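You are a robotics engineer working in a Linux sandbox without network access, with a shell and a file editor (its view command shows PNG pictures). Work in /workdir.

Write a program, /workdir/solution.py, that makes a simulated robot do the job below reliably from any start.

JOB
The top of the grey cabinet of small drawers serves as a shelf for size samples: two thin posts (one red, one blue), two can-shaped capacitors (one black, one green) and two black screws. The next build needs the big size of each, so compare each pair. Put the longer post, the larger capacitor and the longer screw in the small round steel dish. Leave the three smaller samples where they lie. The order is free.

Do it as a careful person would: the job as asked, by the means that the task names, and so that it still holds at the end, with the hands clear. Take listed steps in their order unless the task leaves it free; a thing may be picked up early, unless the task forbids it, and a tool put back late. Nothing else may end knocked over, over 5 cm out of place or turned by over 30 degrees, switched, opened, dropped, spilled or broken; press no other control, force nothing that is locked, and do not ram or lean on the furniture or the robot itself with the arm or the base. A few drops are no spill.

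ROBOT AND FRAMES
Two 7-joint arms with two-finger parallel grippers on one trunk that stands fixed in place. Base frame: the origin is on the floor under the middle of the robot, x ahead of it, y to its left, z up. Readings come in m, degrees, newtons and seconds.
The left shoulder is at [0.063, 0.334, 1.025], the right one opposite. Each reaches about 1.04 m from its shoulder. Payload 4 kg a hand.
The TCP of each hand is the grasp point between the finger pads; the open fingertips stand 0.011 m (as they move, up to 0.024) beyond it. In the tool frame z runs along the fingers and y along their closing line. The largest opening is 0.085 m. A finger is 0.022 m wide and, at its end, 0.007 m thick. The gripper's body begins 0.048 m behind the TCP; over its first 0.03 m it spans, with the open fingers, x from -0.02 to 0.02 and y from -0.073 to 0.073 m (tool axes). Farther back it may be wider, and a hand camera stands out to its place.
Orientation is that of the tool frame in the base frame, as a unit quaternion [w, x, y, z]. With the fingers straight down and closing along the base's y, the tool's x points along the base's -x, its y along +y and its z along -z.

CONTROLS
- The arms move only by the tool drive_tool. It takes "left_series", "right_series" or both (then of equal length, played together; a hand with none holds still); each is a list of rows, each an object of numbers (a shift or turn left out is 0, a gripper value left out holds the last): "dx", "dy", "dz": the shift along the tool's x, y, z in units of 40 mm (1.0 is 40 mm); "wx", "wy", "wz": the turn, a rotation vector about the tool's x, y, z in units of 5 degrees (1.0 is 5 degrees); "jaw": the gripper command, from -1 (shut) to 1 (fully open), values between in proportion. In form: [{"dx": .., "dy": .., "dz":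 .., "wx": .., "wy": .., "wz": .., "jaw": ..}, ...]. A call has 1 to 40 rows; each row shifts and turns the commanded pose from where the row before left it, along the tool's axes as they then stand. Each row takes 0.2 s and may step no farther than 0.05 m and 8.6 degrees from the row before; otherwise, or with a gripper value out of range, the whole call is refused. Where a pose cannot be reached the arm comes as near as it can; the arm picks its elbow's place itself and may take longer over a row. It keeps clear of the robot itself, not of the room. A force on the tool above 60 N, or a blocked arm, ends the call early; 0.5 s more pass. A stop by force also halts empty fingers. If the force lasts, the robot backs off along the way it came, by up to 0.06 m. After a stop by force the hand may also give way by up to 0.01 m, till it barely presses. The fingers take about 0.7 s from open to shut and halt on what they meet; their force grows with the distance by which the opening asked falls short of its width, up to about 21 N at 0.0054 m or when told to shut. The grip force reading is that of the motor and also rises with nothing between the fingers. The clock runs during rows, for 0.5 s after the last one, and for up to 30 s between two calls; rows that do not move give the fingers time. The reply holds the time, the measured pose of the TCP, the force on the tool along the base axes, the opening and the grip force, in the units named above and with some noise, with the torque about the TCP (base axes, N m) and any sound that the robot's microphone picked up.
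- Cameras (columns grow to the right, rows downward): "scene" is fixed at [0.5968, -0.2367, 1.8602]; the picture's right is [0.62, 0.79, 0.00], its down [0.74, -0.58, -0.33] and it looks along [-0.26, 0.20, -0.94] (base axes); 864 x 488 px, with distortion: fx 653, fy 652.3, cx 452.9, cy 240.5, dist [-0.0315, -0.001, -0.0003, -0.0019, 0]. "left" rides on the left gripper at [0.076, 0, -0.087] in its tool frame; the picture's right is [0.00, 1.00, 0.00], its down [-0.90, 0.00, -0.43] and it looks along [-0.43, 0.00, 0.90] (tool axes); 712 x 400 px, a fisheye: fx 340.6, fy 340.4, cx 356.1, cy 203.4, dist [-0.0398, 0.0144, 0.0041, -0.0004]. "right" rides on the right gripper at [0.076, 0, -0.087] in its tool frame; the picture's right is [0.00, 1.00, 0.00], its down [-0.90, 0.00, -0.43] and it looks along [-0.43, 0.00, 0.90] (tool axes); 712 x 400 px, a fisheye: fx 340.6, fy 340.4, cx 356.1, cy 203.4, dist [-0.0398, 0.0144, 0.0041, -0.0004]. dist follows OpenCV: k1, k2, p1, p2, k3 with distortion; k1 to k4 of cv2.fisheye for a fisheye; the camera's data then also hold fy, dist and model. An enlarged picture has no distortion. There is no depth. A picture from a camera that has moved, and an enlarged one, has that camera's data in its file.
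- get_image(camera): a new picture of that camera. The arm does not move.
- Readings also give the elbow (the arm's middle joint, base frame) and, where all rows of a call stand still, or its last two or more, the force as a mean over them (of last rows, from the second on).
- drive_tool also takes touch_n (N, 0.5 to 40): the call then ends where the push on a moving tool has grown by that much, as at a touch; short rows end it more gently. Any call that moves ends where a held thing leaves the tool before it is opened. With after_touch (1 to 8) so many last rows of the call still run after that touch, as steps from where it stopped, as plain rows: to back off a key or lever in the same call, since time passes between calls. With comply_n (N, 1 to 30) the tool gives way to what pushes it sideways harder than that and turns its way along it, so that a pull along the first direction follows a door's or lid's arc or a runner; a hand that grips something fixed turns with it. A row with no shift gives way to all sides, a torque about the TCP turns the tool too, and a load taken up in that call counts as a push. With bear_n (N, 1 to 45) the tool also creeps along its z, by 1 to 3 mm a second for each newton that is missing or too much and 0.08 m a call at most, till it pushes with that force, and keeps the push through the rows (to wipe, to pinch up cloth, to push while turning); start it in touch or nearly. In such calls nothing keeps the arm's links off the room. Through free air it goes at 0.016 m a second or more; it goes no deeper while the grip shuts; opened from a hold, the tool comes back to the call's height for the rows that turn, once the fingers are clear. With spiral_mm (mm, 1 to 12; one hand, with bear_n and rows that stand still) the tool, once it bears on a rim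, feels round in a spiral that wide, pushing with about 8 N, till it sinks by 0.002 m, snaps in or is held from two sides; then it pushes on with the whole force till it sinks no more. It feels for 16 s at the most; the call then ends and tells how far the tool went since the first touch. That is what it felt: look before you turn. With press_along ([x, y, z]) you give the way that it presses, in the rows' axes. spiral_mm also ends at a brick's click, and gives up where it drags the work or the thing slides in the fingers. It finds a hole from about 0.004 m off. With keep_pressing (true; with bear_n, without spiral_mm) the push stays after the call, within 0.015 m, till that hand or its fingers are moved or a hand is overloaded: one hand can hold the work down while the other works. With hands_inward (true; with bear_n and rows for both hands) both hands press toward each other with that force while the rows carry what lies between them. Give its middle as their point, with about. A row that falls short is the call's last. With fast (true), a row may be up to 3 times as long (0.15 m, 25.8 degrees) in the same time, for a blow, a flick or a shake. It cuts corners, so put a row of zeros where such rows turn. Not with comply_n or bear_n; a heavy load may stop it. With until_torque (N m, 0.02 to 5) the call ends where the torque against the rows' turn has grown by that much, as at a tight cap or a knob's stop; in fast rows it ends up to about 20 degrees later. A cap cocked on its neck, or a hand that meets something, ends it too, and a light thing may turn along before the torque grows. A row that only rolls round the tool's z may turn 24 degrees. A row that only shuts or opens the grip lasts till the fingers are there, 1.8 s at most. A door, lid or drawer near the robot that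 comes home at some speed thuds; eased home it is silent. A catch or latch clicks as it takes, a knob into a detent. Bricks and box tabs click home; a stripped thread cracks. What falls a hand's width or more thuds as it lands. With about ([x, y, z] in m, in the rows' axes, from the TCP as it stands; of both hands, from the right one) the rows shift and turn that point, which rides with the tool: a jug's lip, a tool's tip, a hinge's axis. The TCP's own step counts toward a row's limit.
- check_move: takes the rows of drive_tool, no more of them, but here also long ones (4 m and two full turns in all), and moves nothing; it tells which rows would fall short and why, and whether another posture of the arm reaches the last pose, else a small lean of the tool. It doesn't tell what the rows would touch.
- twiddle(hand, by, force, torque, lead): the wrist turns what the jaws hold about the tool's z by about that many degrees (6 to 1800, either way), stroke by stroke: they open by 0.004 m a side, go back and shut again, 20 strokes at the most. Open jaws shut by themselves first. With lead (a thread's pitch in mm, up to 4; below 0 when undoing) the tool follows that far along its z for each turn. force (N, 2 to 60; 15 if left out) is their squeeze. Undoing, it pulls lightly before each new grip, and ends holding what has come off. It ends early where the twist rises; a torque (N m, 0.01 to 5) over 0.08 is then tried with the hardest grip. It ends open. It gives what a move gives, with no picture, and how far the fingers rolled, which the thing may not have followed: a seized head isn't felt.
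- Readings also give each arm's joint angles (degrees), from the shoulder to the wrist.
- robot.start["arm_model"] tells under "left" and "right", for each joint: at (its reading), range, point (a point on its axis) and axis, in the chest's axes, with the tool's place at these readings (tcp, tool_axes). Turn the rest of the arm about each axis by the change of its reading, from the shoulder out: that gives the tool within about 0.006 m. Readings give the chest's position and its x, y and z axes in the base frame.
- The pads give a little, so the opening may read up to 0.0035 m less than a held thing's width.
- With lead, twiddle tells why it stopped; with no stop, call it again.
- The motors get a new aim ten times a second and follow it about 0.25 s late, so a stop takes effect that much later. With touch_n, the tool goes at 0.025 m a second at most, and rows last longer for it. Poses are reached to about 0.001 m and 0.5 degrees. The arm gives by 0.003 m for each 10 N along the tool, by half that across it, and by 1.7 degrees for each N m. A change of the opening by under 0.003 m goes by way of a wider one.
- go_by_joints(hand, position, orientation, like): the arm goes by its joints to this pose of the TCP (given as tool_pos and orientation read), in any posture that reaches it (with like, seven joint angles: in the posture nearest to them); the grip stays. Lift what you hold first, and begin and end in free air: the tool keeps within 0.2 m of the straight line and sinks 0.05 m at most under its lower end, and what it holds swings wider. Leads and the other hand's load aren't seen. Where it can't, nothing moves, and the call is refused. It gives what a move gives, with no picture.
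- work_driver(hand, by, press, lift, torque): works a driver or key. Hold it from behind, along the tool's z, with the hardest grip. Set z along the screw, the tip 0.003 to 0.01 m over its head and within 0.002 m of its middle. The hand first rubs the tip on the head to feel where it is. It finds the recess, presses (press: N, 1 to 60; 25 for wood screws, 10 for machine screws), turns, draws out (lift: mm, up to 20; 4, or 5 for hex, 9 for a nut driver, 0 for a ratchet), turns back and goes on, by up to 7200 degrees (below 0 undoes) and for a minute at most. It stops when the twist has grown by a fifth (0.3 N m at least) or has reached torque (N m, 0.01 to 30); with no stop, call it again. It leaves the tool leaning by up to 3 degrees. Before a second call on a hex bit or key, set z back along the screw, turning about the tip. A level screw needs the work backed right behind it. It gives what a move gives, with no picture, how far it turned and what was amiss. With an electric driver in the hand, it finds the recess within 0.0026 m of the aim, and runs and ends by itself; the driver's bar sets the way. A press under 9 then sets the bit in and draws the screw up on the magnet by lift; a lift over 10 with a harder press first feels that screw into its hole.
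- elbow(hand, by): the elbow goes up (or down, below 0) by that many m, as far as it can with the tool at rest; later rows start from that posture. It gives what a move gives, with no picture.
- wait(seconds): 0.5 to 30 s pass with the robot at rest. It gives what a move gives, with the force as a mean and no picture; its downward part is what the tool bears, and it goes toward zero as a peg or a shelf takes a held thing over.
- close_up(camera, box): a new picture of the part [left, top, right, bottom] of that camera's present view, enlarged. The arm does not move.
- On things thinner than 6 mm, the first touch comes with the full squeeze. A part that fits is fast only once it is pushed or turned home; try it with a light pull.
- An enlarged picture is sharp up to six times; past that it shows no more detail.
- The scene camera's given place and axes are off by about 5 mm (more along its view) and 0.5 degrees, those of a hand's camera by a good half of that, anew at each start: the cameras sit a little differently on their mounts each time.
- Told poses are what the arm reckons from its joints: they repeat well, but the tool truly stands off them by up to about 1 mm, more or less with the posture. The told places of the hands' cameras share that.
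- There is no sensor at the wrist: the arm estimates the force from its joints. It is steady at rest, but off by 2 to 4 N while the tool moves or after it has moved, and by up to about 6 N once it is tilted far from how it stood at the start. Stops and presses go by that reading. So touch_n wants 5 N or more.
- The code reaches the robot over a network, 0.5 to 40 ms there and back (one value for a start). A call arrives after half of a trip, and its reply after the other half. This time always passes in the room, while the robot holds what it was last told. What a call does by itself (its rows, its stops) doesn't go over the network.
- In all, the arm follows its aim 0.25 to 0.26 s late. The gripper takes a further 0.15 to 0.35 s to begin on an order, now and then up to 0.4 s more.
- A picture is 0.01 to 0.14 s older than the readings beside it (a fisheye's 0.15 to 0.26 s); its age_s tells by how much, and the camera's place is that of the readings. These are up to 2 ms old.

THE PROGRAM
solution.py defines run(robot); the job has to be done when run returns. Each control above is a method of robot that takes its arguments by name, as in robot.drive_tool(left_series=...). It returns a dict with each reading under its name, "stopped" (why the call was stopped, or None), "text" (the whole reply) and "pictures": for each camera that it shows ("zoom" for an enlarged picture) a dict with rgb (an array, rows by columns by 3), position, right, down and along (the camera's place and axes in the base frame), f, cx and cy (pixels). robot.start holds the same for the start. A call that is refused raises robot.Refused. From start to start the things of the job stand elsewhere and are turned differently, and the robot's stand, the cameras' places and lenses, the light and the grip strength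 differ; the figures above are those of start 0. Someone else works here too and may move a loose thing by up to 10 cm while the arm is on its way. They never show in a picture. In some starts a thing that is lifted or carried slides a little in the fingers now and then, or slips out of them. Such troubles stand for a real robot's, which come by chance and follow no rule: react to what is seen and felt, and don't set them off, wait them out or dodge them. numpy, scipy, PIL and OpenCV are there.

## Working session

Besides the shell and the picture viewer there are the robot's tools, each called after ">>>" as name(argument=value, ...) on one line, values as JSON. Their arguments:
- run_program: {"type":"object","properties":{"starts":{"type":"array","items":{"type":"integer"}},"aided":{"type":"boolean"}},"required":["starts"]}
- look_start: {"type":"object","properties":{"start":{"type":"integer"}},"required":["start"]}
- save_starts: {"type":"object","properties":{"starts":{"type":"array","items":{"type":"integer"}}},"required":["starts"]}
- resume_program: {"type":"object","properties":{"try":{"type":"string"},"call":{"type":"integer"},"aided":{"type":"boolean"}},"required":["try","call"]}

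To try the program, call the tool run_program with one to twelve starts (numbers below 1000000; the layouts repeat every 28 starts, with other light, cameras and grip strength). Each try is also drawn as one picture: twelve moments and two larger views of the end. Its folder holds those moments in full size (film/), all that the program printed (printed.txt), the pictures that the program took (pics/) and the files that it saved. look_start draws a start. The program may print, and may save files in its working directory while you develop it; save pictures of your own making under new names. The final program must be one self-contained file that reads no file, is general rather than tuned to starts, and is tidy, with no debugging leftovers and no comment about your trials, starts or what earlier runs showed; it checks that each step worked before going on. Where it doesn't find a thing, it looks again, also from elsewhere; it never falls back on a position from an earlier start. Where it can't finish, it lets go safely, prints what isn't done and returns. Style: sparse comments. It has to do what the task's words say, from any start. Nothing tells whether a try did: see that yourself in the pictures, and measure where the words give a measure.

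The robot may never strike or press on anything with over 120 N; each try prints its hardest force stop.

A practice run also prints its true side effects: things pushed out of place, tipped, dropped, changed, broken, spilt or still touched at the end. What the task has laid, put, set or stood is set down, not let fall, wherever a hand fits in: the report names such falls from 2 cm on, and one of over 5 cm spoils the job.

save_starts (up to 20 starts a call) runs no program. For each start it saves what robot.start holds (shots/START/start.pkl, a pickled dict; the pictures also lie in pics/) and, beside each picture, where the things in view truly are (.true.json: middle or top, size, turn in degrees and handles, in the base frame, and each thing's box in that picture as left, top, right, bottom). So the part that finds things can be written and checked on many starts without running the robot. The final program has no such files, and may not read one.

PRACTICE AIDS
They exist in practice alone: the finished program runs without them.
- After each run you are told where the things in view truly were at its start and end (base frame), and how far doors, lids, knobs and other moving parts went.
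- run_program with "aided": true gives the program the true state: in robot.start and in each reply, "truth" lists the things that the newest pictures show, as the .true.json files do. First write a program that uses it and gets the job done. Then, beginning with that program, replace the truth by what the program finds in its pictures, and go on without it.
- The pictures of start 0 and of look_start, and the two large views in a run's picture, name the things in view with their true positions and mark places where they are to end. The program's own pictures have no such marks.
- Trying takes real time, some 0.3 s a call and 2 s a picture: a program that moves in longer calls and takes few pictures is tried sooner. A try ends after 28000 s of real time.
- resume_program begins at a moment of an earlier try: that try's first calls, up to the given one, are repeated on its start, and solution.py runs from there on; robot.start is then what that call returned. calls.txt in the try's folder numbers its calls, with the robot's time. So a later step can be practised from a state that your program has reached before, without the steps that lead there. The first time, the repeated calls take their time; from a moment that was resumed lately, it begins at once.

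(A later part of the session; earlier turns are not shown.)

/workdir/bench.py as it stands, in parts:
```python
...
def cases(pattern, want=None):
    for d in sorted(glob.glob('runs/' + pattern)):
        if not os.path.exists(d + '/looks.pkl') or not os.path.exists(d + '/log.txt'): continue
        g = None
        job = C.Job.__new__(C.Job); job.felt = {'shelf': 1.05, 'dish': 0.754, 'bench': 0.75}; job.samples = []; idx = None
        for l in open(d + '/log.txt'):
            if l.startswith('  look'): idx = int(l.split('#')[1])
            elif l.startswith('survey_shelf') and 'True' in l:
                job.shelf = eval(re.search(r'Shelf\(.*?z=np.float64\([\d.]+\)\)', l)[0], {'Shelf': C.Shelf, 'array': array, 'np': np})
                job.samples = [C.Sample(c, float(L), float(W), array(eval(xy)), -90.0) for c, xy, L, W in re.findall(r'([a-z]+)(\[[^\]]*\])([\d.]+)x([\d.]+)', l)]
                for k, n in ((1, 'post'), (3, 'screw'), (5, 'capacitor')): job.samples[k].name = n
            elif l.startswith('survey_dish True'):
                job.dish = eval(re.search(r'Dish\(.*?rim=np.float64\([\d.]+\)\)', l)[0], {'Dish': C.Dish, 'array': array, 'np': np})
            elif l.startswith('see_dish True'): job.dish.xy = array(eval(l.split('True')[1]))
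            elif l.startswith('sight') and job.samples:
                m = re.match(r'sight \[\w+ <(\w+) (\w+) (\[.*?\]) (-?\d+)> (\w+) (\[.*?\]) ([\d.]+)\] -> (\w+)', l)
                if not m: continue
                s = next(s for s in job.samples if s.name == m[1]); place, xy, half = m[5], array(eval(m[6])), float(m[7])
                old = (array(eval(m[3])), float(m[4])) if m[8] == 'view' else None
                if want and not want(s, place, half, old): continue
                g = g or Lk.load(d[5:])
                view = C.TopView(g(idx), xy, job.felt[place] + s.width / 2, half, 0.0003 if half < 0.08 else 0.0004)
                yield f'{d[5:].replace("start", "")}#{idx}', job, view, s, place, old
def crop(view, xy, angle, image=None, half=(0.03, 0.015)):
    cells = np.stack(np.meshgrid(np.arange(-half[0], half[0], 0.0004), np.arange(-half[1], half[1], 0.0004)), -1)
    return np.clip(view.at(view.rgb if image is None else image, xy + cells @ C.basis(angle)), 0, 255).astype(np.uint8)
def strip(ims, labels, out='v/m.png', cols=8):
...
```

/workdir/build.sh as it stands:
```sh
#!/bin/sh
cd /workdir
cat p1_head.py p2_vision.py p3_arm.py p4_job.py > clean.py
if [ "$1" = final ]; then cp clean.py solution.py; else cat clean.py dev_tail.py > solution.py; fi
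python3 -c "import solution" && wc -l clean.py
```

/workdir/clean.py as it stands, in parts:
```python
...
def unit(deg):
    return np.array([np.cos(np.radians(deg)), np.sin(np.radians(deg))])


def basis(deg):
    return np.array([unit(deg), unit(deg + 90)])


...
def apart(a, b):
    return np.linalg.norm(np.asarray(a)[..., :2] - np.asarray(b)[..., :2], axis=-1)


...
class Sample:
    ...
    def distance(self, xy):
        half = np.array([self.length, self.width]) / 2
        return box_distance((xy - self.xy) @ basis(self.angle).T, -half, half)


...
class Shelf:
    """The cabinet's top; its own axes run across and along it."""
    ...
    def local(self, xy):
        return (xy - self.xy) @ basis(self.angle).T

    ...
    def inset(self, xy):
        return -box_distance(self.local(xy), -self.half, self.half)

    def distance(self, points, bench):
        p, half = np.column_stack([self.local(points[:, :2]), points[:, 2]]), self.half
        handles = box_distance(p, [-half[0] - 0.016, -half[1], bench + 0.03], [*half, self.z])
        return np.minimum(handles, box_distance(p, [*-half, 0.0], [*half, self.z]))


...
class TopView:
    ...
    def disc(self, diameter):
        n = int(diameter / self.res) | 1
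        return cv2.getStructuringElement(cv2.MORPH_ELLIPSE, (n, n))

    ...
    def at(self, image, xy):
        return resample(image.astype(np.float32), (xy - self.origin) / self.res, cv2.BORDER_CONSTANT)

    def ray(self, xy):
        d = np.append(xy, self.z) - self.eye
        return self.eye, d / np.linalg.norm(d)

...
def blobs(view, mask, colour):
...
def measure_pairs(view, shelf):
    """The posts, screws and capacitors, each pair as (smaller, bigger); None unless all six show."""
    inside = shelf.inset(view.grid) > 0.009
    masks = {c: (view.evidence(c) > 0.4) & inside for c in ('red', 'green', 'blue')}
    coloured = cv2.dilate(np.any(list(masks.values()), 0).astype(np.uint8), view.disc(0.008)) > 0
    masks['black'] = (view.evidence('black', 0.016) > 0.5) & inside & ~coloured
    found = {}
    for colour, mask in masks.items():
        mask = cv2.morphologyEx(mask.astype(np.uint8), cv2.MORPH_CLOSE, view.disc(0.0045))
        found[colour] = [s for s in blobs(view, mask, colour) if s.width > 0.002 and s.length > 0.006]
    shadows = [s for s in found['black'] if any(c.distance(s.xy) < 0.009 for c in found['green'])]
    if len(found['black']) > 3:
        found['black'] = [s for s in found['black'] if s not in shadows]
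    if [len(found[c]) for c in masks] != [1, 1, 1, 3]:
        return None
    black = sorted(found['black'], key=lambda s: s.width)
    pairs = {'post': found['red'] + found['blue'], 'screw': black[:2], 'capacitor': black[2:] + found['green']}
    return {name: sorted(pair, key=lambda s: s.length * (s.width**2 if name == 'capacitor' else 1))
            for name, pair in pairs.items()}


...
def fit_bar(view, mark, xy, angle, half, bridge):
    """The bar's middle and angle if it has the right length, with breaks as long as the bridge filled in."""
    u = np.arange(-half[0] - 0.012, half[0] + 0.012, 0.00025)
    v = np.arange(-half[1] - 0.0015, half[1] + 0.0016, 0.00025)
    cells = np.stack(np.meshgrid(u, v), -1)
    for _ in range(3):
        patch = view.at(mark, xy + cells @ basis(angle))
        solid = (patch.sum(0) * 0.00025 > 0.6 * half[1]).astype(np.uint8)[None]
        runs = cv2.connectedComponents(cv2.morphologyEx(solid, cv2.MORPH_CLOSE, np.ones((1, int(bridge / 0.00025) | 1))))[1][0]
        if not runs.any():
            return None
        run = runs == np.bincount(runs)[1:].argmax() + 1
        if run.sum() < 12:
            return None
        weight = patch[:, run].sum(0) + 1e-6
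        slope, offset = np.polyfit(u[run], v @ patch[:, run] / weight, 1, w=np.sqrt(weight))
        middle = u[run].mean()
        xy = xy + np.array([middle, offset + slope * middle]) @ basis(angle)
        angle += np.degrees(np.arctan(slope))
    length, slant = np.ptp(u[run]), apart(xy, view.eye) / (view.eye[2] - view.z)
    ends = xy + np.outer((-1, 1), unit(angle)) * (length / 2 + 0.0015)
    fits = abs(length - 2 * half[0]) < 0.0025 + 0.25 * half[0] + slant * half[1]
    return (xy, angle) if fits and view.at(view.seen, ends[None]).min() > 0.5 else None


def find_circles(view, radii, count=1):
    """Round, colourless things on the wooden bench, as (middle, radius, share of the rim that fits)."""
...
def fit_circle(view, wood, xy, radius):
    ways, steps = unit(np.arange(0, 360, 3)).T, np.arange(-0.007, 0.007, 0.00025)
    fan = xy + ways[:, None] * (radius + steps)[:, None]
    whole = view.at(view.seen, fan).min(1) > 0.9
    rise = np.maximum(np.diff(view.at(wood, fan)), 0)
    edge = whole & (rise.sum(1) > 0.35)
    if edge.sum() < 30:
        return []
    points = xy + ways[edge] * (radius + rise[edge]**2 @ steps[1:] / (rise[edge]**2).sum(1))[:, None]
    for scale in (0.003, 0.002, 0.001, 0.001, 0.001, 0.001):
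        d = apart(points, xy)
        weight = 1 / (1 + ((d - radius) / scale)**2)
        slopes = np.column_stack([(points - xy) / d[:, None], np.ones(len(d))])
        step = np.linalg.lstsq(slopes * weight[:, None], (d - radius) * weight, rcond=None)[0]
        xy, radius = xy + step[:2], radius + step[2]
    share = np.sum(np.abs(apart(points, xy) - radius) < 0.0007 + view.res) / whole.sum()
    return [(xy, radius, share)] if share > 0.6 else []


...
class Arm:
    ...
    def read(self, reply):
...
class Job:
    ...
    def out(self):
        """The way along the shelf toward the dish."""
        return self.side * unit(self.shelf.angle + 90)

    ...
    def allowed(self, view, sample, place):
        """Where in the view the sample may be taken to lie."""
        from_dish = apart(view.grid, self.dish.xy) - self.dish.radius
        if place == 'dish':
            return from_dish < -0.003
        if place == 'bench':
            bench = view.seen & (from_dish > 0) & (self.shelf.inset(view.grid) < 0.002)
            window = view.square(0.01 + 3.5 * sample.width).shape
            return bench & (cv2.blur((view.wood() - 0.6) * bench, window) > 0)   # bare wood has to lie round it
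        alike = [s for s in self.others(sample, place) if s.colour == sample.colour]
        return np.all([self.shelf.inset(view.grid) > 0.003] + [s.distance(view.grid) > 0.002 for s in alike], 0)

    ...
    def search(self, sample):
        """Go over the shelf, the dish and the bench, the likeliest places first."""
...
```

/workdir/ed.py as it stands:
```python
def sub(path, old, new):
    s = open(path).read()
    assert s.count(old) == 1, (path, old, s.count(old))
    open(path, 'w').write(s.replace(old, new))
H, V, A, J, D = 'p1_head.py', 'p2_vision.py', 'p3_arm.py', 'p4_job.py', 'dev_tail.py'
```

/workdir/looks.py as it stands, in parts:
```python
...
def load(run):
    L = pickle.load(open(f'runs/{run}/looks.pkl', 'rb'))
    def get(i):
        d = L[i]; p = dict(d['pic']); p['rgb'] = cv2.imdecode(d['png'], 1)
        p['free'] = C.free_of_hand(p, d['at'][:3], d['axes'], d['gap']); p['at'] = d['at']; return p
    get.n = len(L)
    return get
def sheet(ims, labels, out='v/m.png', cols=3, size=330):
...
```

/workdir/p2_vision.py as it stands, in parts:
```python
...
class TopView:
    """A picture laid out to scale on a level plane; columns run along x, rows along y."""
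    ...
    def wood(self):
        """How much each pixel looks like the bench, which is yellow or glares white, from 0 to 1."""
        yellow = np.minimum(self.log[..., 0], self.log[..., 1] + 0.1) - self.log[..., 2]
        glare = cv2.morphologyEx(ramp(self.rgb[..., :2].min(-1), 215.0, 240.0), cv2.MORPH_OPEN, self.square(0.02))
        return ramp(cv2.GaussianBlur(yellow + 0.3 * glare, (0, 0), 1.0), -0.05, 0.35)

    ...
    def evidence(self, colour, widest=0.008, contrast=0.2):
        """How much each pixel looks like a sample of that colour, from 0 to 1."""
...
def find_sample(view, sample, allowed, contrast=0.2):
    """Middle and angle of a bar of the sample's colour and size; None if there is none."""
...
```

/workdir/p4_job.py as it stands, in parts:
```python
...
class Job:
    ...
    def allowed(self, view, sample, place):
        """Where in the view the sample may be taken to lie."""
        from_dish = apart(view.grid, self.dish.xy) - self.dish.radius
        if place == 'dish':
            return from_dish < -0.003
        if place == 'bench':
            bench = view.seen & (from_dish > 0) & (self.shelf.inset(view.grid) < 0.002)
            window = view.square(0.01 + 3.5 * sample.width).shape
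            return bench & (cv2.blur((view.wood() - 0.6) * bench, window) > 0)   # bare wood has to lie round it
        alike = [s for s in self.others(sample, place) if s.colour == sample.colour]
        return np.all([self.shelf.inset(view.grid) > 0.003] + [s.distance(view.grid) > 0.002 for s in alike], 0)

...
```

View /workdir/v/m.png

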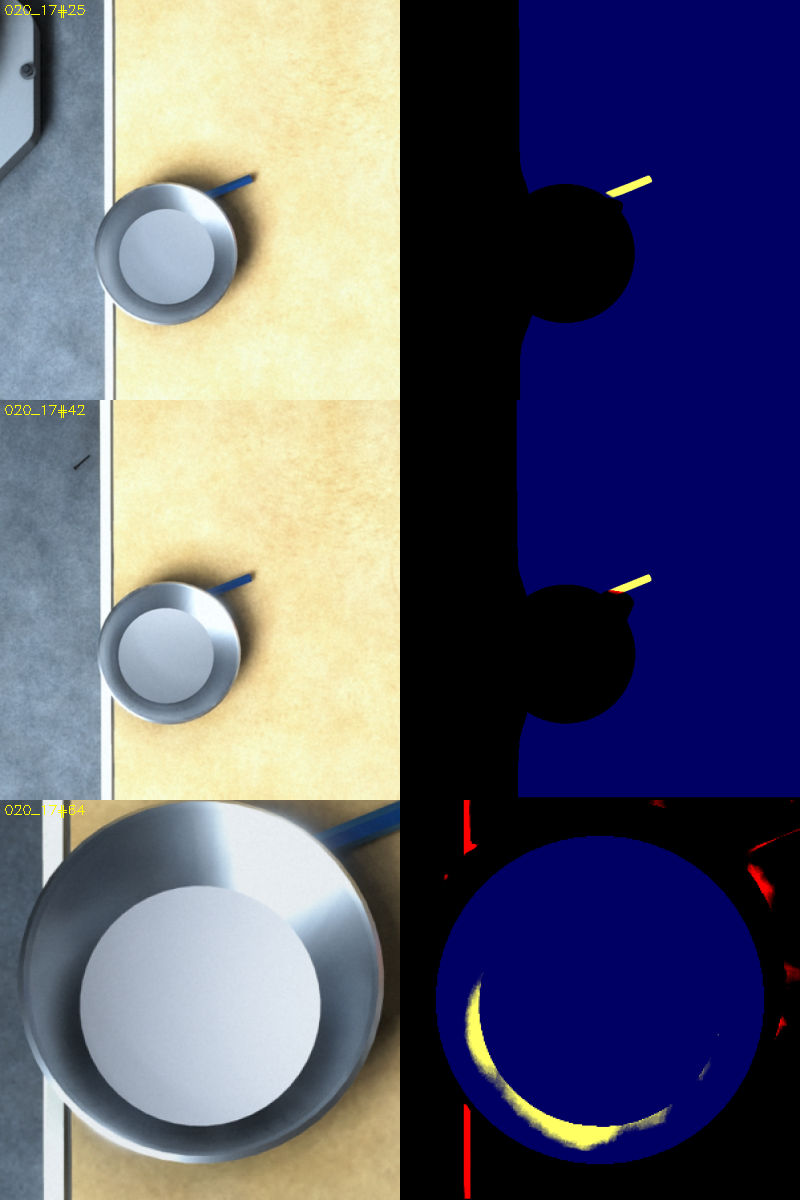

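```bash
cd /workdir; grep -h "^screw:" runs/*/printed.txt | sort | uniq -c; grep -h "^post:" runs/*/printed.txt | sort | uniq -c;  grep -h "^capacitor:" runs/*/printed.txt | sort | uniq -c; cat > t_b.py <<'EOF'
import bench as B, clean as C, numpy as np, cv2, looks as Lk, re, glob, os
from numpy import array
ims, labels = [], []
g = Lk.load('020_start17')
for i in (2, 3):
    v = C.TopView(g(i), (0.5415, -0.175), 1.053, 0.025, 0.0004)
    ims += [v.rgb, v.evidence('black', 0.016)]; labels += [i, '']
for i in (27, 61, 62, 79):
    v = C.TopView(g(i), (0.4615, 0.37), 0.765, 0.07, 0.0006)
    ims += [v.rgb * v.seen[..., None], v.wood()]; labels += [i, '']
Lk.sheet(ims, labels, cols=4, size=260)
EOF
python3 t_b.py; head -12 runs/020_start17/log.txt | cut -c1-420; for d in runs/*; do [ -f $d/log.txt ] && echo -n "$(basename $d):$(grep -c 'see_dish False' $d/log.txt)/$(grep -c 'see_dish' $d/log.txt) "; done
```

```text
      1 screw: black 28 mm against black 12 mm
     20 screw: black 32 mm against black 11 mm
      1 screw: black 32 mm against black 12 mm
      1 screw: black 32 mm against black 9 mm
      8 screw: black 33 mm against black 11 mm
      5 screw: black 33 mm against black 12 mm
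      2 post: blue 37 mm against red 20 mm
     25 post: blue 37 mm against red 21 mm
      9 post: blue 38 mm against red 21 mm
      2 capacitor: green 21 mm against black 14 mm
     30 capacitor: green 22 mm against black 14 mm
      4 capacitor: green 23 mm against black 14 mm
  l t9.3 at [0.342, 0.485, 1.15, -90.081, -0.081, 0.081] err [-0.2, 0.3, 0.6, -0.1, -0.1, 0.1] gap 0.0 F [3.1, -0.1, -2.5]  
  r t15.8 at [0.526, -0.053, 1.196, -0.115, -12.06, 0.127] err [0.4, 0.1, -0.2, -0.1, -0.1, 0.1] gap 0.0 F [-2.4, -1.2, 1.8]  
  look #0
  look #1
  r t17.8 at [0.522, -0.049, 1.196, -0.115, -12.06, 0.127] err [0.3, -0.1, -0.1, -0.1, -0.1, 0.1] gap 0.0 F [-4.1, 1.0, 0.1]  
  look #2
  r t20.7 at [0.522, -0.148, 1.196, 0.461, -11.706, -0.162] err [-0.5, 0.2, -0.7, 0.5, 0.3, -0.2] gap 0.0 F [-3.1, 1.0, 2.0]  
  look #3
  r t25.5 at [0.342, -0.483, 1.149, -0.115, -0.115, -0.114] err [-1.1, 1.6, -0.2, -0.1, -0.1, -0.1] gap 0.0 F [-3.3, -1.2, 1.4]  
survey_shelf [[0.5749, -0.0527, 1.0491]] True Shelf(xy=array([ 0.57140229, -0.09867116]), half=array([0.079 , 0.1975]), angle=np.float64(0.0), z=np.float64(1.0494558279334014)) red[0.6019, -0.0292]0.0211x0.0050 blue[0.5423, 0.0232]0.0376x0.0055 black[0.602, -0.2217]0.0116x0.0032 black[0.5422, -0.1753]0.0281x0.0027 black[0.6024, -0.1263]0.0140x0.0075 green[0.5424, -0.069]0.0225x0.0111
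  l t29.2 at [0.527, 0.446, 0.905, -90.083, 0.018, 24.829] err [0.3, 0.4, -0.6, -0.1, 0.0, -0.2] gap 0.0 F [0.5, -0.9, -2.8]  
  look #4
005_start1:0/0 005_start12:0/0 005_start2:0/0 005_start23:0/0 005_start3:0/0 005_start9:0/0 006_start0:0/10 006_start1:0/10 007_start30:0/10 007_start31:3/19 007_start32:3/15 007_start33:0/10 007_start34:0/10 007_start35:0/11 010_start34:0/0 015_start36:0/21 015_start37:0/7 015_start38:34/45 015_start39:0/7 015_start40:0/7 015_start41:0/7 017_start36:0/7 017_start37:0/7 017_start38:0/7 018_start10:0/5 018_start5:0/5 018_start9:0/22 019_start10:0/0 019_start17:1/6 019_start23:0/22 019_start5:18/48 020_start10:0/8 020_start17:15/38 020_start23:0/29 020_start5:0/9 
```

View /workdir/v/m.png

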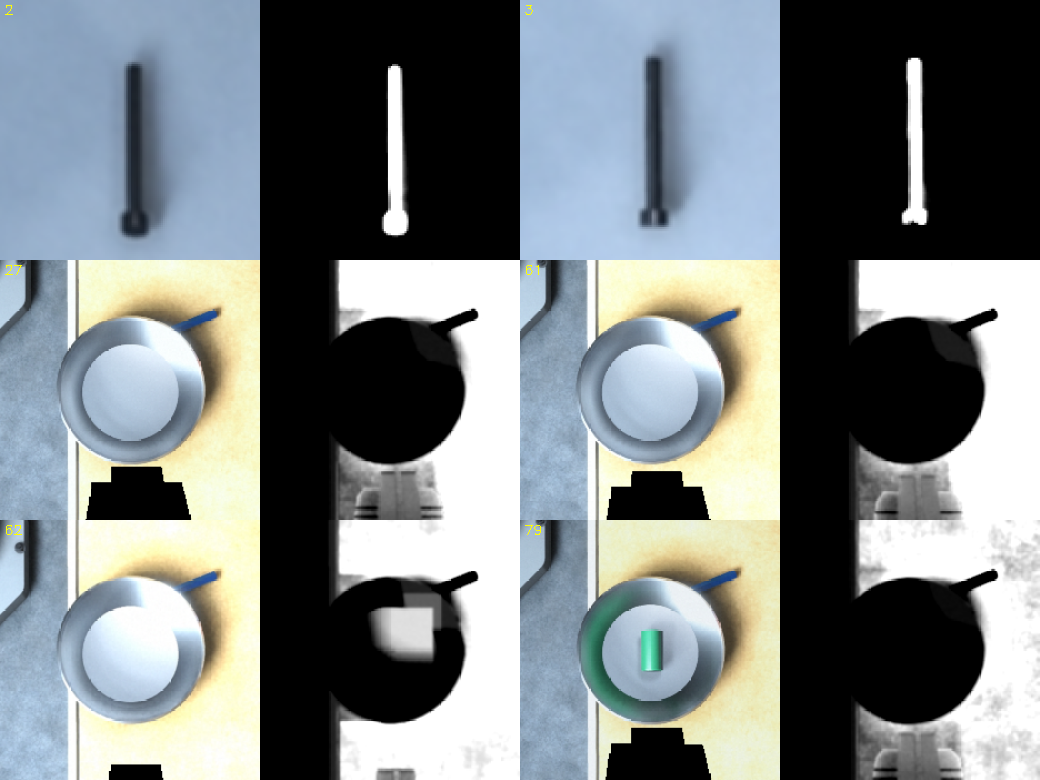

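```bash
cd /workdir; cat > t_c.py <<'EOF'
import clean as C, numpy as np, cv2, looks as Lk
g = Lk.load('020_start17')
shelf = C.Shelf(np.array([0.5714, -0.0987]), np.array([0.079, 0.1975]), 0.0, 1.0491)
v = C.TopView(g(3), shelf.xy, shelf.z + 0.003, shelf.half[1], 0.0004)
near = C.apart(v.grid, [0.5415, -0.175]) < 0.025
for c in ('red', 'green', 'blue'): m = (v.evidence(c) > 0.4) & near; print(c, m.sum(), v.grid[m][:3])
EOF
python3 t_c.py; cat > t_d.py <<'EOF'
import clean as C, numpy as np, cv2, looks as Lk, re, glob, os, sys, pickle
from numpy import array
src = open('clean.py').read().replace('if share > 0.6 else []', 'if share > 0.2 else []')
M = type(sys)('M'); sys.modules['M'] = M; exec(src, M.__dict__)
for d in ['007_start31', '007_start32', '015_start38', '019_start17', '019_start5', '020_start17']:
    g = Lk.load(d); out = []
    for l in open(f'runs/{d}/log.txt'):
        if l.startswith('  look'): idx = int(l.split('#')[1])
        elif l.startswith('survey_dish True'): dish = eval(re.search(r'Dish\(.*?rim=np.float64\([\d.]+\)\)', l)[0], {'Dish': C.Dish, 'array': array, 'np': np})
        elif l.startswith('see_dish True'): dish.xy = array(eval(l.split('True')[1]))
        elif l.startswith('see_dish False'):
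            v = M.TopView(g(idx), dish.xy, dish.rim, 0.07, 0.0006)
            f = M.find_circles(v, [dish.radius])
            out.append(f'#{idx}:' + (f'd{1e3 * C.apart(f[0][0], dish.xy):.1f} r{1e3 * (f[0][1] - dish.radius):.1f} s{f[0][2]:.2f}' if f else '-'))
    print(d, ' | '.join(out))
EOF
python3 t_d.py
```

```text
red 0 []
green 0 []
blue 0 []
007_start31 #64:- | #71:- | #72:d3.7 r2.3 s1.00
007_start32 #21:d6.8 r5.7 s0.93 | #23:d6.6 r5.5 s0.93 | #25:d5.8 r5.0 s0.93
015_start38 #45:d34.5 r0.1 s0.53 | #46:d35.1 r0.1 s0.62 | #47:d36.3 r0.2 s0.62 | #48:d35.7 r-0.0 s0.62 | #49:d35.8 r0.1 s0.61 | #53:d34.9 r0.1 s0.49 | #54:d35.3 r0.1 s0.62 | #55:d35.7 r0.2 s0.59 | #56:d35.7 r0.0 s0.62 | #58:d72.6 r-7.7 s0.42 | #59:d78.2 r2.6 s0.52 | #60:d89.4 r14.8 s0.60 | #61:d74.7 r-6.1 s0.45 | #62:d73.6 r-6.8 s0.40 | #63:d77.2 r1.8 s0.57 | #64:d90.5 r15.9 s0.57 | #73:d75.1 r-6.3 s0.54 | #74:d73.2 r-7.9 s0.46 | #75:d76.9 r1.4 s0.57 | #76:d89.5 r14.9 s0.60 | #80:d73.1 r-7.4 s0.45 | #81:d77.0 r1.5 s0.57 | #82:d89.5 r14.9 s0.57 | #83:d75.5 r-5.9 s0.54 | #84:d73.6 r-6.7 s0.45 | #85:d77.6 r2.1 s0.57 | #86:d90.1 r15.4 s0.57 | #87:d71.0 r-8.9 s0.53 | #88:d73.3 r-7.1 s0.45 | #89:d77.8 r1.9 s0.54 | #90:d89.6 r15.2 s0.57 | #94:d72.9 r-7.6 s0.50 | #95:d77.4 r1.9 s0.54 | #96:d89.6 r14.7 s0.57
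019_start17 #54:d0.4 r-0.1 s0.57
019_start5 #41:- | #43:- | #45:- | #47:- | #49:- | #51:- | #89:- | #91:- | #93:- | #95:- | #97:- | #99:- | #108:- | #110:- | #112:- | #114:- | #116:- | #118:-
020_start17 #27:d0.5 r-0.1 s0.57 | #61:d0.2 r-0.1 s0.58 | #62:d0.4 r-0.1 s0.57 | #79:d0.8 r-0.1 s0.58 | #99:d0.4 r-0.1 s0.58 | #122:d0.3 r-0.1 s0.58 | #125:d0.0 r-0.2 s0.59 | #126:d0.4 r-0.1 s0.61 | #127:d0.5 r-0.0 s0.57 | #147:d0.2 r-0.1 s0.58 | #170:d0.2 r-0.1 s0.59 | #171:d0.3 r-0.1 s0.58 | #172:d0.3 r-0.1 s0.57 | #175:d0.5 r-0.2 s0.60 | #176:d0.1 r0.1 s0.61
```

```bash
cd /workdir; cat > t_c.py <<'EOF'
import clean as C, numpy as np, cv2, looks as Lk
g = Lk.load('020_start17')
print(g.n)
shelf = C.Shelf(np.array([0.5714, -0.0987]), np.array([0.079, 0.1975]), 0.0, 1.0491)
ims = []
for i in (2, 3):
  for z in (1.0491, 1.056):
    v = C.TopView(g(i), shelf.xy, z + 0.003, shelf.half[1], 0.0004)
    p = C.measure_pairs(v, shelf)
    print(i, z, p and [(round(s.length, 4), round(s.width, 4), np.round(s.xy, 4)) for s in p['screw']])
  ims += [v.rgb[200:430, 320:550], v.evidence('black', 0.016)[200:430, 320:550], v.evidence('blue')[200:430, 320:550]]
Lk.sheet(ims, [''] * 6)
EOF
python3 t_c.py
```

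```text
181
2 1.0491 [(np.float64(0.0123), np.float64(0.0034), array([ 0.6018, -0.2199])), (np.float64(0.0331), np.float64(0.0031), array([ 0.5424, -0.1714]))]
2 1.056 [(np.float64(0.0116), np.float64(0.0034), array([ 0.6012, -0.2154])), (np.float64(0.0323), np.float64(0.0031), array([ 0.5431, -0.1682]))]
3 1.0491 [(np.float64(0.0116), np.float64(0.0032), array([ 0.6019, -0.2214])), (np.float64(0.0324), np.float64(0.0029), array([ 0.5422, -0.173 ]))]
3 1.056 [(np.float64(0.0112), np.float64(0.0033), array([ 0.6012, -0.2196])), (np.float64(0.0272), np.float64(0.0027), array([ 0.5432, -0.1744]))]
```

```bash
cd /workdir; cat > t_c.py <<'EOF'
import clean as C, numpy as np, cv2, looks as Lk, bench as B
g = Lk.load('020_start17')
shelf = C.Shelf(np.array([0.5714, -0.0987]), np.array([0.079, 0.1975]), 0.0, 1.0491)
ims = []
for z in (1.0491, 1.056):
    v = C.TopView(g(3), shelf.xy, z + 0.003, shelf.half[1], 0.0004)
    ims += [B.crop(v, [0.5425, -0.172], 0, im, (0.022, 0.022)) for im in (None, np.dstack([v.evidence('black', 0.016) * 255] * 3), np.dstack([v.evidence(c) * 255 for c in ('red', 'green', 'blue')]))]
Lk.sheet(ims, [''] * 6, size=220)
EOF
python3 t_c.py
```

```text
(no output)
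```

View /workdir/v/m.png

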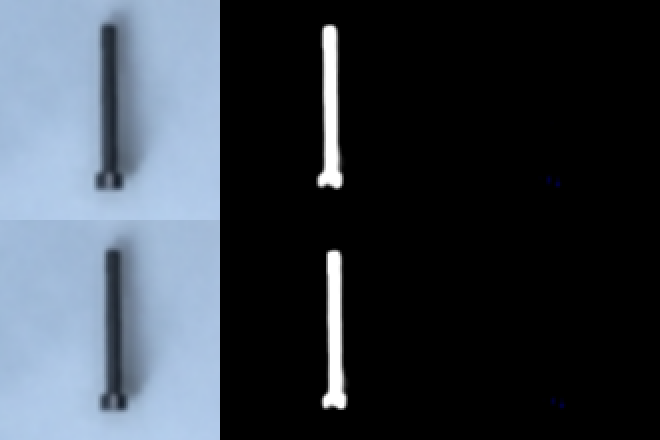

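```bash
cd /workdir; cp clean.py old_clean.py; cat > e22.py <<'EOF'
from ed import *
sub(V, '''    inside = shelf.inset(view.grid) > 0.009
    masks = {c: (view.evidence(c) > 0.4) & inside for c in ('red', 'green', 'blue')}
    coloured = cv2.dilate(np.any(list(masks.values()), 0).astype(np.uint8), view.disc(0.008)) > 0
    masks['black'] = (view.evidence('black', 0.016) > 0.5) & inside & ~coloured
    found = {}
    for colour, mask in masks.items():
        mask = cv2.morphologyEx(mask.astype(np.uint8), cv2.MORPH_CLOSE, view.disc(0.0045))
        found[colour] = [s for s in blobs(view, mask, colour) if s.width > 0.002 and s.length > 0.006]
''', '''    found, free = {}, shelf.inset(view.grid) > 0.009
    for colour, least in (('red', 0.4), ('green', 0.4), ('blue', 0.4), ('black', 0.5)):
        mask = (view.evidence(colour, 0.016) > least) & free
        mask = cv2.morphologyEx(mask.astype(np.uint8), cv2.MORPH_CLOSE, view.disc(0.0045))
        found[colour] = [s for s in blobs(view, mask, colour) if s.width > 0.002 and s.length > 0.006]
        for s in found[colour]:
            free &= s.distance(view.grid) > 0.004
''')
sub(V, "if [len(found[c]) for c in masks] != [1, 1, 1, 3]:", "if [len(group) for group in found.values()] != [1, 1, 1, 3]:")
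sub(V, "if share > 0.6 else []", "if share > 0.5 else []")
EOF
python3 e22.py; ./build.sh; cat > t_e.py <<'EOF'
import clean as C, old_clean as O, numpy as np, cv2, looks as Lk, glob, os, re
from numpy import array
for d in sorted(glob.glob('runs/*')):
    if not os.path.exists(d + '/looks.pkl') or not os.path.exists(d + '/log.txt'): continue
    idx = []
    for l in open(d + '/log.txt'):
        if l.startswith('  look'): idx.append(int(l.split('#')[1]))
        if l.startswith('survey_shelf'): break
    else: continue
    try: shelf = eval(re.search(r'Shelf\(.*?z=np.float64\([\d.]+\)\)', l)[0], {'Shelf': C.Shelf, 'array': array, 'np': np}); g = Lk.load(d[5:]); g(0)
    except Exception as e: continue
    out = []
    for i in idx[2:]:
      for dz in (0.0, 0.006):
        r = []
        for M in (O, C):
            p = M.measure_pairs(M.TopView(g(i), shelf.xy, shelf.z + 0.003 + dz, shelf.half[1], 0.0004), shelf)
            r.append(p and [round(1e3 * s.length) for q in p.values() for s in q])
        if r[0] != r[1] or r[1] is None or r[1][3] < 31: out.append((i, r))
    print(d[5:], len(idx) - 2, out, end=' ; ')
EOF
python3 t_e.py
cat > t_f.py <<'EOF'
import bench as B, clean as C, numpy as np
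res = []
for tag, job, view, s, place, old in B.cases('0[12]*', lambda s, p, h, old: s.name == 'screw' and old is not None and p != 'shelf'):
    mark = (view.evidence(s.colour, s.width + 0.006, 0.6) * job.allowed(view, s, place)).astype(np.float32)
    u = np.arange(-0.4 * s.length, 0.4 * s.length, 0.00025); v = np.arange(-s.width / 2 - 0.0015, s.width / 2 + 0.0016, 0.00025)
    patch = view.at(mark, old[0] + np.stack(np.meshgrid(u, v), -1) @ C.basis(old[1]))
    w = patch.sum(0) + 1e-6
    c = np.polyfit(u, v @ patch / w, 2, w=np.sqrt(w))[0]
    res.append((round(abs(2 * c), 1), tag, place))
print(); print(len(res), sorted(res)[-14:])
EOF
python3 t_f.py
```

```text
1173 clean.py
006_start0 2 [] ; 006_start1 2 [(2, [[20, 36, 9, 28, 16, 22], [20, 36, 12, 33, 16, 22]]), (2, [[19, 35, 12, 28, 15, 21], [19, 35, 12, 32, 15, 21]]), (3, [[21, 37, 11, 26, 14, 22], [21, 37, 11, 32, 14, 22]]), (3, [[20, 37, 9, 32, 14, 21], [20, 37, 11, 32, 14, 21]])] ; 007_start30 2 [] ; 007_start31 2 [(2, [None, None]), (2, [None, None])] ; 007_start32 2 [] ; 007_start33 2 [] ; 007_start34 2 [] ; 007_start35 2 [] ; 010_start34 2 [] ; 015_start36 2 [] ; 015_start37 2 [] ; 015_start38 2 [] ; 015_start39 2 [(2, [None, None])] ; 015_start40 2 [] ; 015_start41 2 [(2, [None, None])] ; 017_start36 2 [] ; 017_start37 2 [] ; 017_start38 2 [] ; 018_start10 2 [] ; 018_start5 2 [] ; 018_start9 2 [] ; 019_start10 2 [] ; 019_start17 2 [] ; 019_start23 2 [] ; 019_start5 2 [] ; 020_start10 2 [] ; 020_start17 2 [(3, [[21, 37, 11, 27, 14, 22], [21, 37, 11, 32, 14, 22]])] ; 020_start23 2 [] ; 020_start5 2 [] ; 
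173 [(np.float64(31.9), '015_36#40', 'dish'), (np.float64(32.9), '020_17#64', 'dish'), (np.float64(33.3), '015_36#108', 'bench'), (np.float64(34.4), '019_23#146', 'dish'), (np.float64(37.1), '015_36#103', 'bench'), (np.float64(38.8), '015_36#102', 'bench'), (np.float64(39.3), '019_17#72', 'dish'), (np.float64(39.5), '019_17#65', 'dish'), (np.float64(39.7), '015_36#77', 'bench'), (np.float64(70.0), '015_36#72', 'bench'), (np.float64(72.9), '015_36#89', 'bench'), (np.float64(81.0), '015_36#86', 'bench'), (np.float64(111.6), '015_36#87', 'bench'), (np.float64(325.2), '015_36#91', 'bench')]
```

```bash
cd /workdir; cat > t_f.py <<'EOF'
import bench as B, clean as C, numpy as np
res = []
for tag, job, view, s, place, old in B.cases('0*', lambda s, p, h, old: s.name == 'screw' and old is not None):
    if '015_36' in tag and place == 'bench': continue
    mark = (view.evidence(s.colour, s.width + 0.006, 0.2 if place == 'shelf' else 0.6) * job.allowed(view, s, place)).astype(np.float32)
    u = np.arange(-0.4 * s.length, 0.4 * s.length, 0.00025); v = np.arange(-s.width / 2 - 0.0015, s.width / 2 + 0.0016, 0.00025)
    patch = view.at(mark, old[0] + np.stack(np.meshgrid(u, v), -1) @ C.basis(old[1]))
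    w = patch.sum(0) + 1e-6
    c = np.polyfit(u, v @ patch / w, 2, w=np.sqrt(w))[0]
    res.append((round(abs(2 * c), 1), tag, place, B.crop(view, *old)))
res.sort(key=lambda r: -r[0]); print(len(res), np.percentile([r[0] for r in res], [50, 90]))
B.strip([r[3] for r in res[:21]], [f'{r[1]}\n{r[2]} {r[0]}' for r in res[:21]], cols=7)
EOF
python3 t_f.py; cat > t_g.py <<'EOF'
import clean as C, numpy as np, cv2, looks as Lk, re
from numpy import array
for d in ('007_start31', '015_start39', '015_start41'):
    l = next(l for l in open(f'runs/{d}/log.txt') if l.startswith('survey_shelf'))
    shelf = eval(re.search(r'Shelf\(.*?z=np.float64\([\d.]+\)\)', l)[0], {'Shelf': C.Shelf, 'array': array, 'np': np})
    v = C.TopView(Lk.load(d)(2), shelf.xy, shelf.z + 0.003, shelf.half[1], 0.0004)
    m = cv2.morphologyEx(((v.evidence('black', 0.016) > 0.5) & (shelf.inset(v.grid) > 0.009)).astype(np.uint8), cv2.MORPH_CLOSE, v.disc(0.0045))
    print(d, np.round(shelf.half, 3), [(np.round(shelf.local(s.xy), 3).tolist(), round(1e3 * s.length), round(1e3 * s.width, 1)) for s in C.blobs(v, m, 'black')])
EOF
python3 t_g.py
```

```text
364 [2.   5.67]
007_start31 [0.081 0.205] [([0.032, -0.116], 12, np.float64(3.1)), ([-0.028, -0.068], 33, np.float64(2.9)), ([0.032, -0.021], 15, np.float64(7.1)), ([-0.048, 0.196], 48, np.float64(0.5))]
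015_start39 [0.081 0.202] [([0.031, -0.119], 12, np.float64(3.0)), ([-0.029, -0.07], 33, np.float64(2.8)), ([0.031, -0.024], 15, np.float64(7.3))]
015_start41 [0.08 0.2 ] [([0.032, -0.119], 12, np.float64(3.4)), ([-0.028, -0.071], 33, np.float64(2.8)), ([0.032, -0.025], 16, np.float64(7.2))]
```

View /workdir/v/m.png

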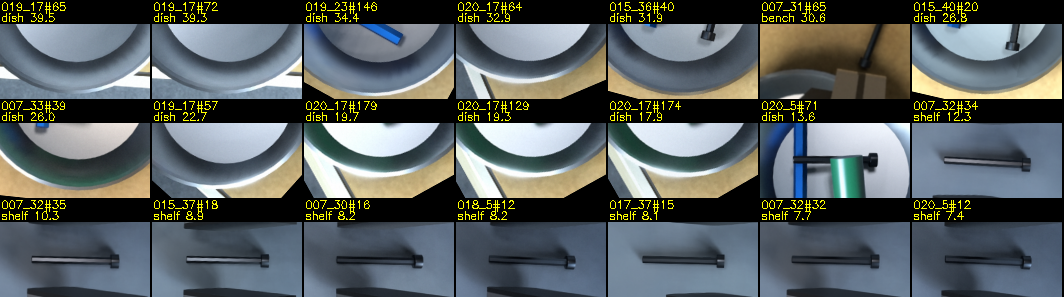

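```bash
cd /workdir; cat > e23.py <<'EOF'
from ed import *
sub(J, '''        if place == 'dish':
            return from_dish < -0.003
''', '''        if place == 'dish':   # its wall mirrors dark streaks
            return from_dish < (-0.3 * self.dish.radius if sample.colour == 'black' else -0.003)
''')
EOF
python3 e23.py; ./build.sh; cat > t_h.py <<'EOF'
import bench as B, clean as C, numpy as np
ims, labels, same = [], [], 0
for tag, job, view, s, place, old in B.cases('0*', lambda s, p, h, old: s.name == 'screw' and p == 'dish'):
    new = C.find_sample(view, s, job.allowed(view, s, place), 0.6)
    if (new is None) != (old is None) or new and C.apart(new[0], old[0]) > 0.004:
        ims.append(B.crop(view, job.dish.xy, 0, half=(0.036, 0.036))[::1]); labels.append(f"{tag}\nold {old and np.round(1e3*(old[0]-job.dish.xy))} new {new and np.round(1e3*(new[0]-job.dish.xy))}")
    else: same += 1
print(same, len(ims)); B.strip(ims, labels, cols=6)
EOF
python3 t_h.py; cat >> t_g.py <<'EOF'
    for c in ('red', 'green', 'blue'):
        m = cv2.morphologyEx(((v.evidence(c, 0.016) > 0.4) & (shelf.inset(v.grid) > 0.009)).astype(np.uint8), cv2.MORPH_CLOSE, v.disc(0.0045))
        print('  ', c, [(np.round(shelf.local(s.xy), 3).tolist(), round(1e3 * s.length), round(1e3 * s.width, 1)) for s in C.blobs(v, m, c)])
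EOF
python3 t_g.py
```

```text
1173 clean.py
62 23
007_start31 [0.081 0.205] [([0.032, -0.116], 12, np.float64(3.1)), ([-0.028, -0.068], 33, np.float64(2.9)), ([0.032, -0.021], 15, np.float64(7.1)), ([-0.048, 0.196], 48, np.float64(0.5))]
   red [([0.031, 0.076], 20, np.float64(4.4))]
   green [([-0.029, 0.034], 23, np.float64(11.5))]
   blue [([0.069, -0.193], 7, np.float64(4.7)), ([-0.03, 0.128], 36, np.float64(5.5))]
015_start39 [0.081 0.202] [([0.031, -0.119], 12, np.float64(3.0)), ([-0.029, -0.07], 33, np.float64(2.8)), ([0.031, -0.024], 15, np.float64(7.3))]
   red [([0.031, 0.073], 20, np.float64(5.0))]
   green [([-0.029, 0.032], 22, np.float64(11.1))]
   blue [([-0.029, 0.126], 36, np.float64(6.0))]
015_start41 [0.08 0.2 ] [([0.032, -0.119], 12, np.float64(3.4)), ([-0.028, -0.071], 33, np.float64(2.8)), ([0.032, -0.025], 16, np.float64(7.2))]
   red [([0.031, 0.072], 20, np.float64(4.7))]
   green [([-0.029, 0.03], 22, np.float64(11.2))]
   blue [([-0.03, 0.124], 36, np.float64(6.0))]
```

View /workdir/v/m.png

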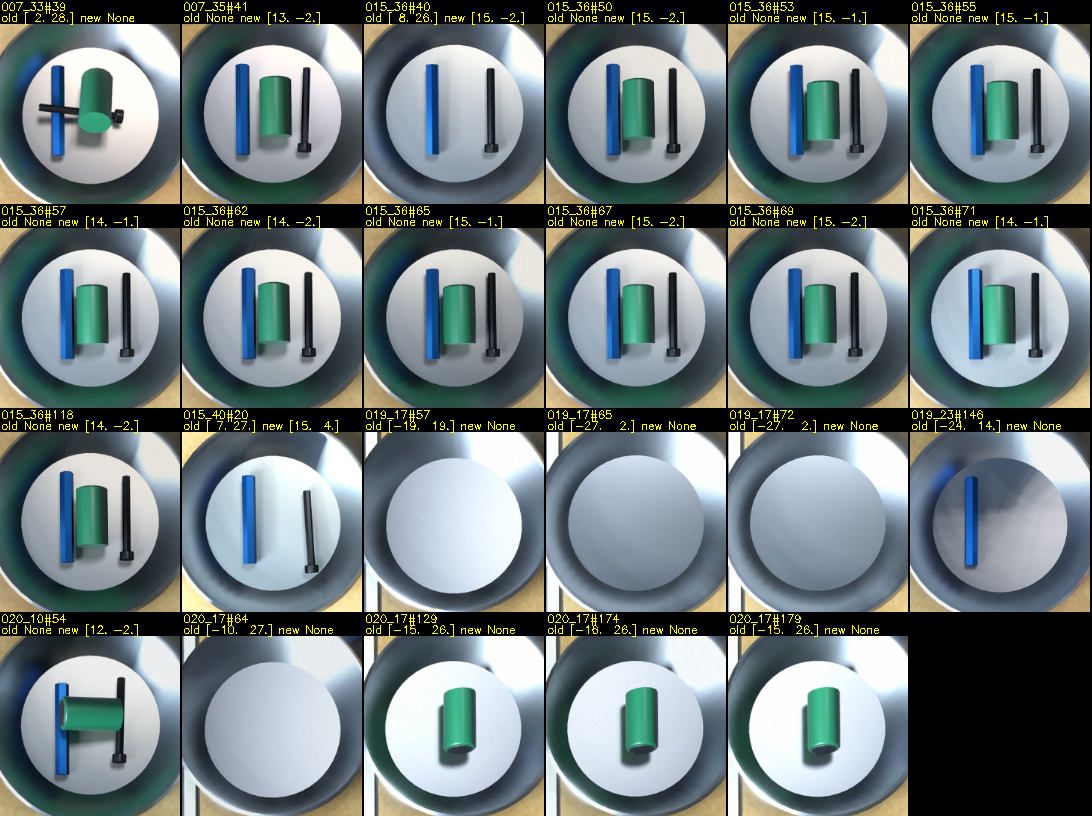

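```bash
cd /workdir; cp clean.py old_clean.py; cat > e24.py <<'EOF'
from ed import *
sub(V, '''    def ray(self, xy):''', '''    def grid_at(self, z):
        """Where the pixels' rays cross another height."""
        return self.eye[:2] + (self.grid - self.eye[:2]) * (self.eye[2] - z) / (self.eye[2] - self.z)

    def ray(self, xy):''')
sub(V, '''    fits = abs(length - 2 * half[0]) < 0.0025 + 0.25 * half[0] + slant * half[1]
    return (xy, angle) if fits and view.at(view.seen, ends[None]).min() > 0.5 else None
''', '''    shown = view.at(view.seen, ends[None])[0] > 0.5
    lack, slack = 2 * half[0] - length, 0.0025 + 0.25 * half[0] + slant * half[1]
    if shown.all():
        return (xy, angle) if abs(lack) < slack else None
    if shown.any() and -slack < lack < 0.8 * half[0]:
        return xy + unit(angle) * max(lack, 0) * (shown[0] - 0.5), angle
    return None
''')
sub(V, "(length / 2 + 0.0015)\n    shown", "(length / 2 + 0.002)\n    shown")
sub(V, '''    if len(found['black']) > 3:
        found['black'] = [s for s in found['black'] if s not in shadows]
    if [len(group) for group in found.values()] != [1, 1, 1, 3]:
        return None
''', '''    for colour, count in (('red', 1), ('green', 1), ('blue', 1), ('black', 3)):
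        if len(found[colour]) > count:
            found[colour] = [s for s in found[colour] if s not in shadows and shelf.inset(s.xy) > 0.016]
        if len(found[colour]) != count:
            return None
''')
sub(J, '''        from_dish = apart(view.grid, self.dish.xy) - self.dish.radius
        if place == 'dish':   # its wall mirrors dark streaks
            return from_dish < (-0.3 * self.dish.radius if sample.colour == 'black' else -0.003)
        if place == 'bench':
            bench = view.seen & (from_dish > 0) & (self.shelf.inset(view.grid) < 0.002)
''', '''        if place == 'dish':   # its wall mirrors dark streaks
            return apart(view.grid, self.dish.xy) < (0.7 if sample.colour == 'black' else 0.92) * self.dish.radius
        if place == 'bench':
            view.seen &= apart(view.grid_at(self.dish.rim), self.dish.xy) > self.dish.radius + 0.001
            bench = view.seen & (self.shelf.inset(view.grid) < 0.002)
''')
EOF
python3 e24.py; ./build.sh; cat > t_i.py <<'EOF'
import bench as B, clean as C, old_clean as O, numpy as np, sys, copy
ims, labels, same = [], [], 0
for tag, job, view, s, place, _ in B.cases(sys.argv[1], lambda s, p, h, old: True):
    if '015_36' in tag and int(tag.split('#')[1]) > 72 or '019_23' in tag and int(tag.split('#')[1]) > 98 or '020_23' in tag and int(tag.split('#')[1]) > 98: continue
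    c = 0.2 if place == 'shelf' else 0.6
    old = O.find_sample(view, s, O.Job.allowed(job, view, s, place), c)
    new = C.find_sample(view, s, job.allowed(view, s, place), c)
    if (new is None) != (old is None) or new and C.apart(new[0], old[0]) > 0.0015:
        ims.append(B.crop(view, *(new or old))); labels.append(f"{tag} {place}\n{s.name[:4]} " + ('LOST' if not new else 'NEW' if not old else 'd%.1f' % (1e3 * C.apart(new[0], old[0]))))
    else: same += 1
print(same, len(ims)); B.strip(ims, labels, cols=7, out=sys.argv[2])
EOF
(time timeout 570 python3 t_i.py '0[01][0-8]*' v/m.png) 2>&1 | head -3 & (timeout 570 python3 t_i.py '0[12][90]_*' v/m2.png); wait
```

```text
1183 clean.py
521 9
781 6

real	8m33.397s
```

```bash
cd /workdir; python3 - <<'EOF'
import cv2, numpy as np
a, b = cv2.imread('v/m.png'), cv2.imread('v/m2.png')
print(a.shape, b.shape)
cv2.imwrite('v/m3.png', np.vstack([a, b]))
EOF
wc -l clean.py solution.py
```

```text
(99, 1064, 3) (198, 1064, 3)
  1183 clean.py
  1237 solution.py
  2420 total
```

View /workdir/v/m3.png

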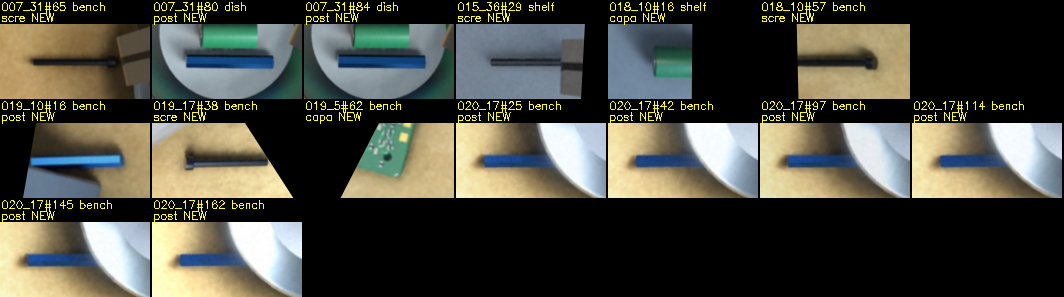

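```bash
cd /workdir
./build.sh
```

```text
1183 clean.py
```

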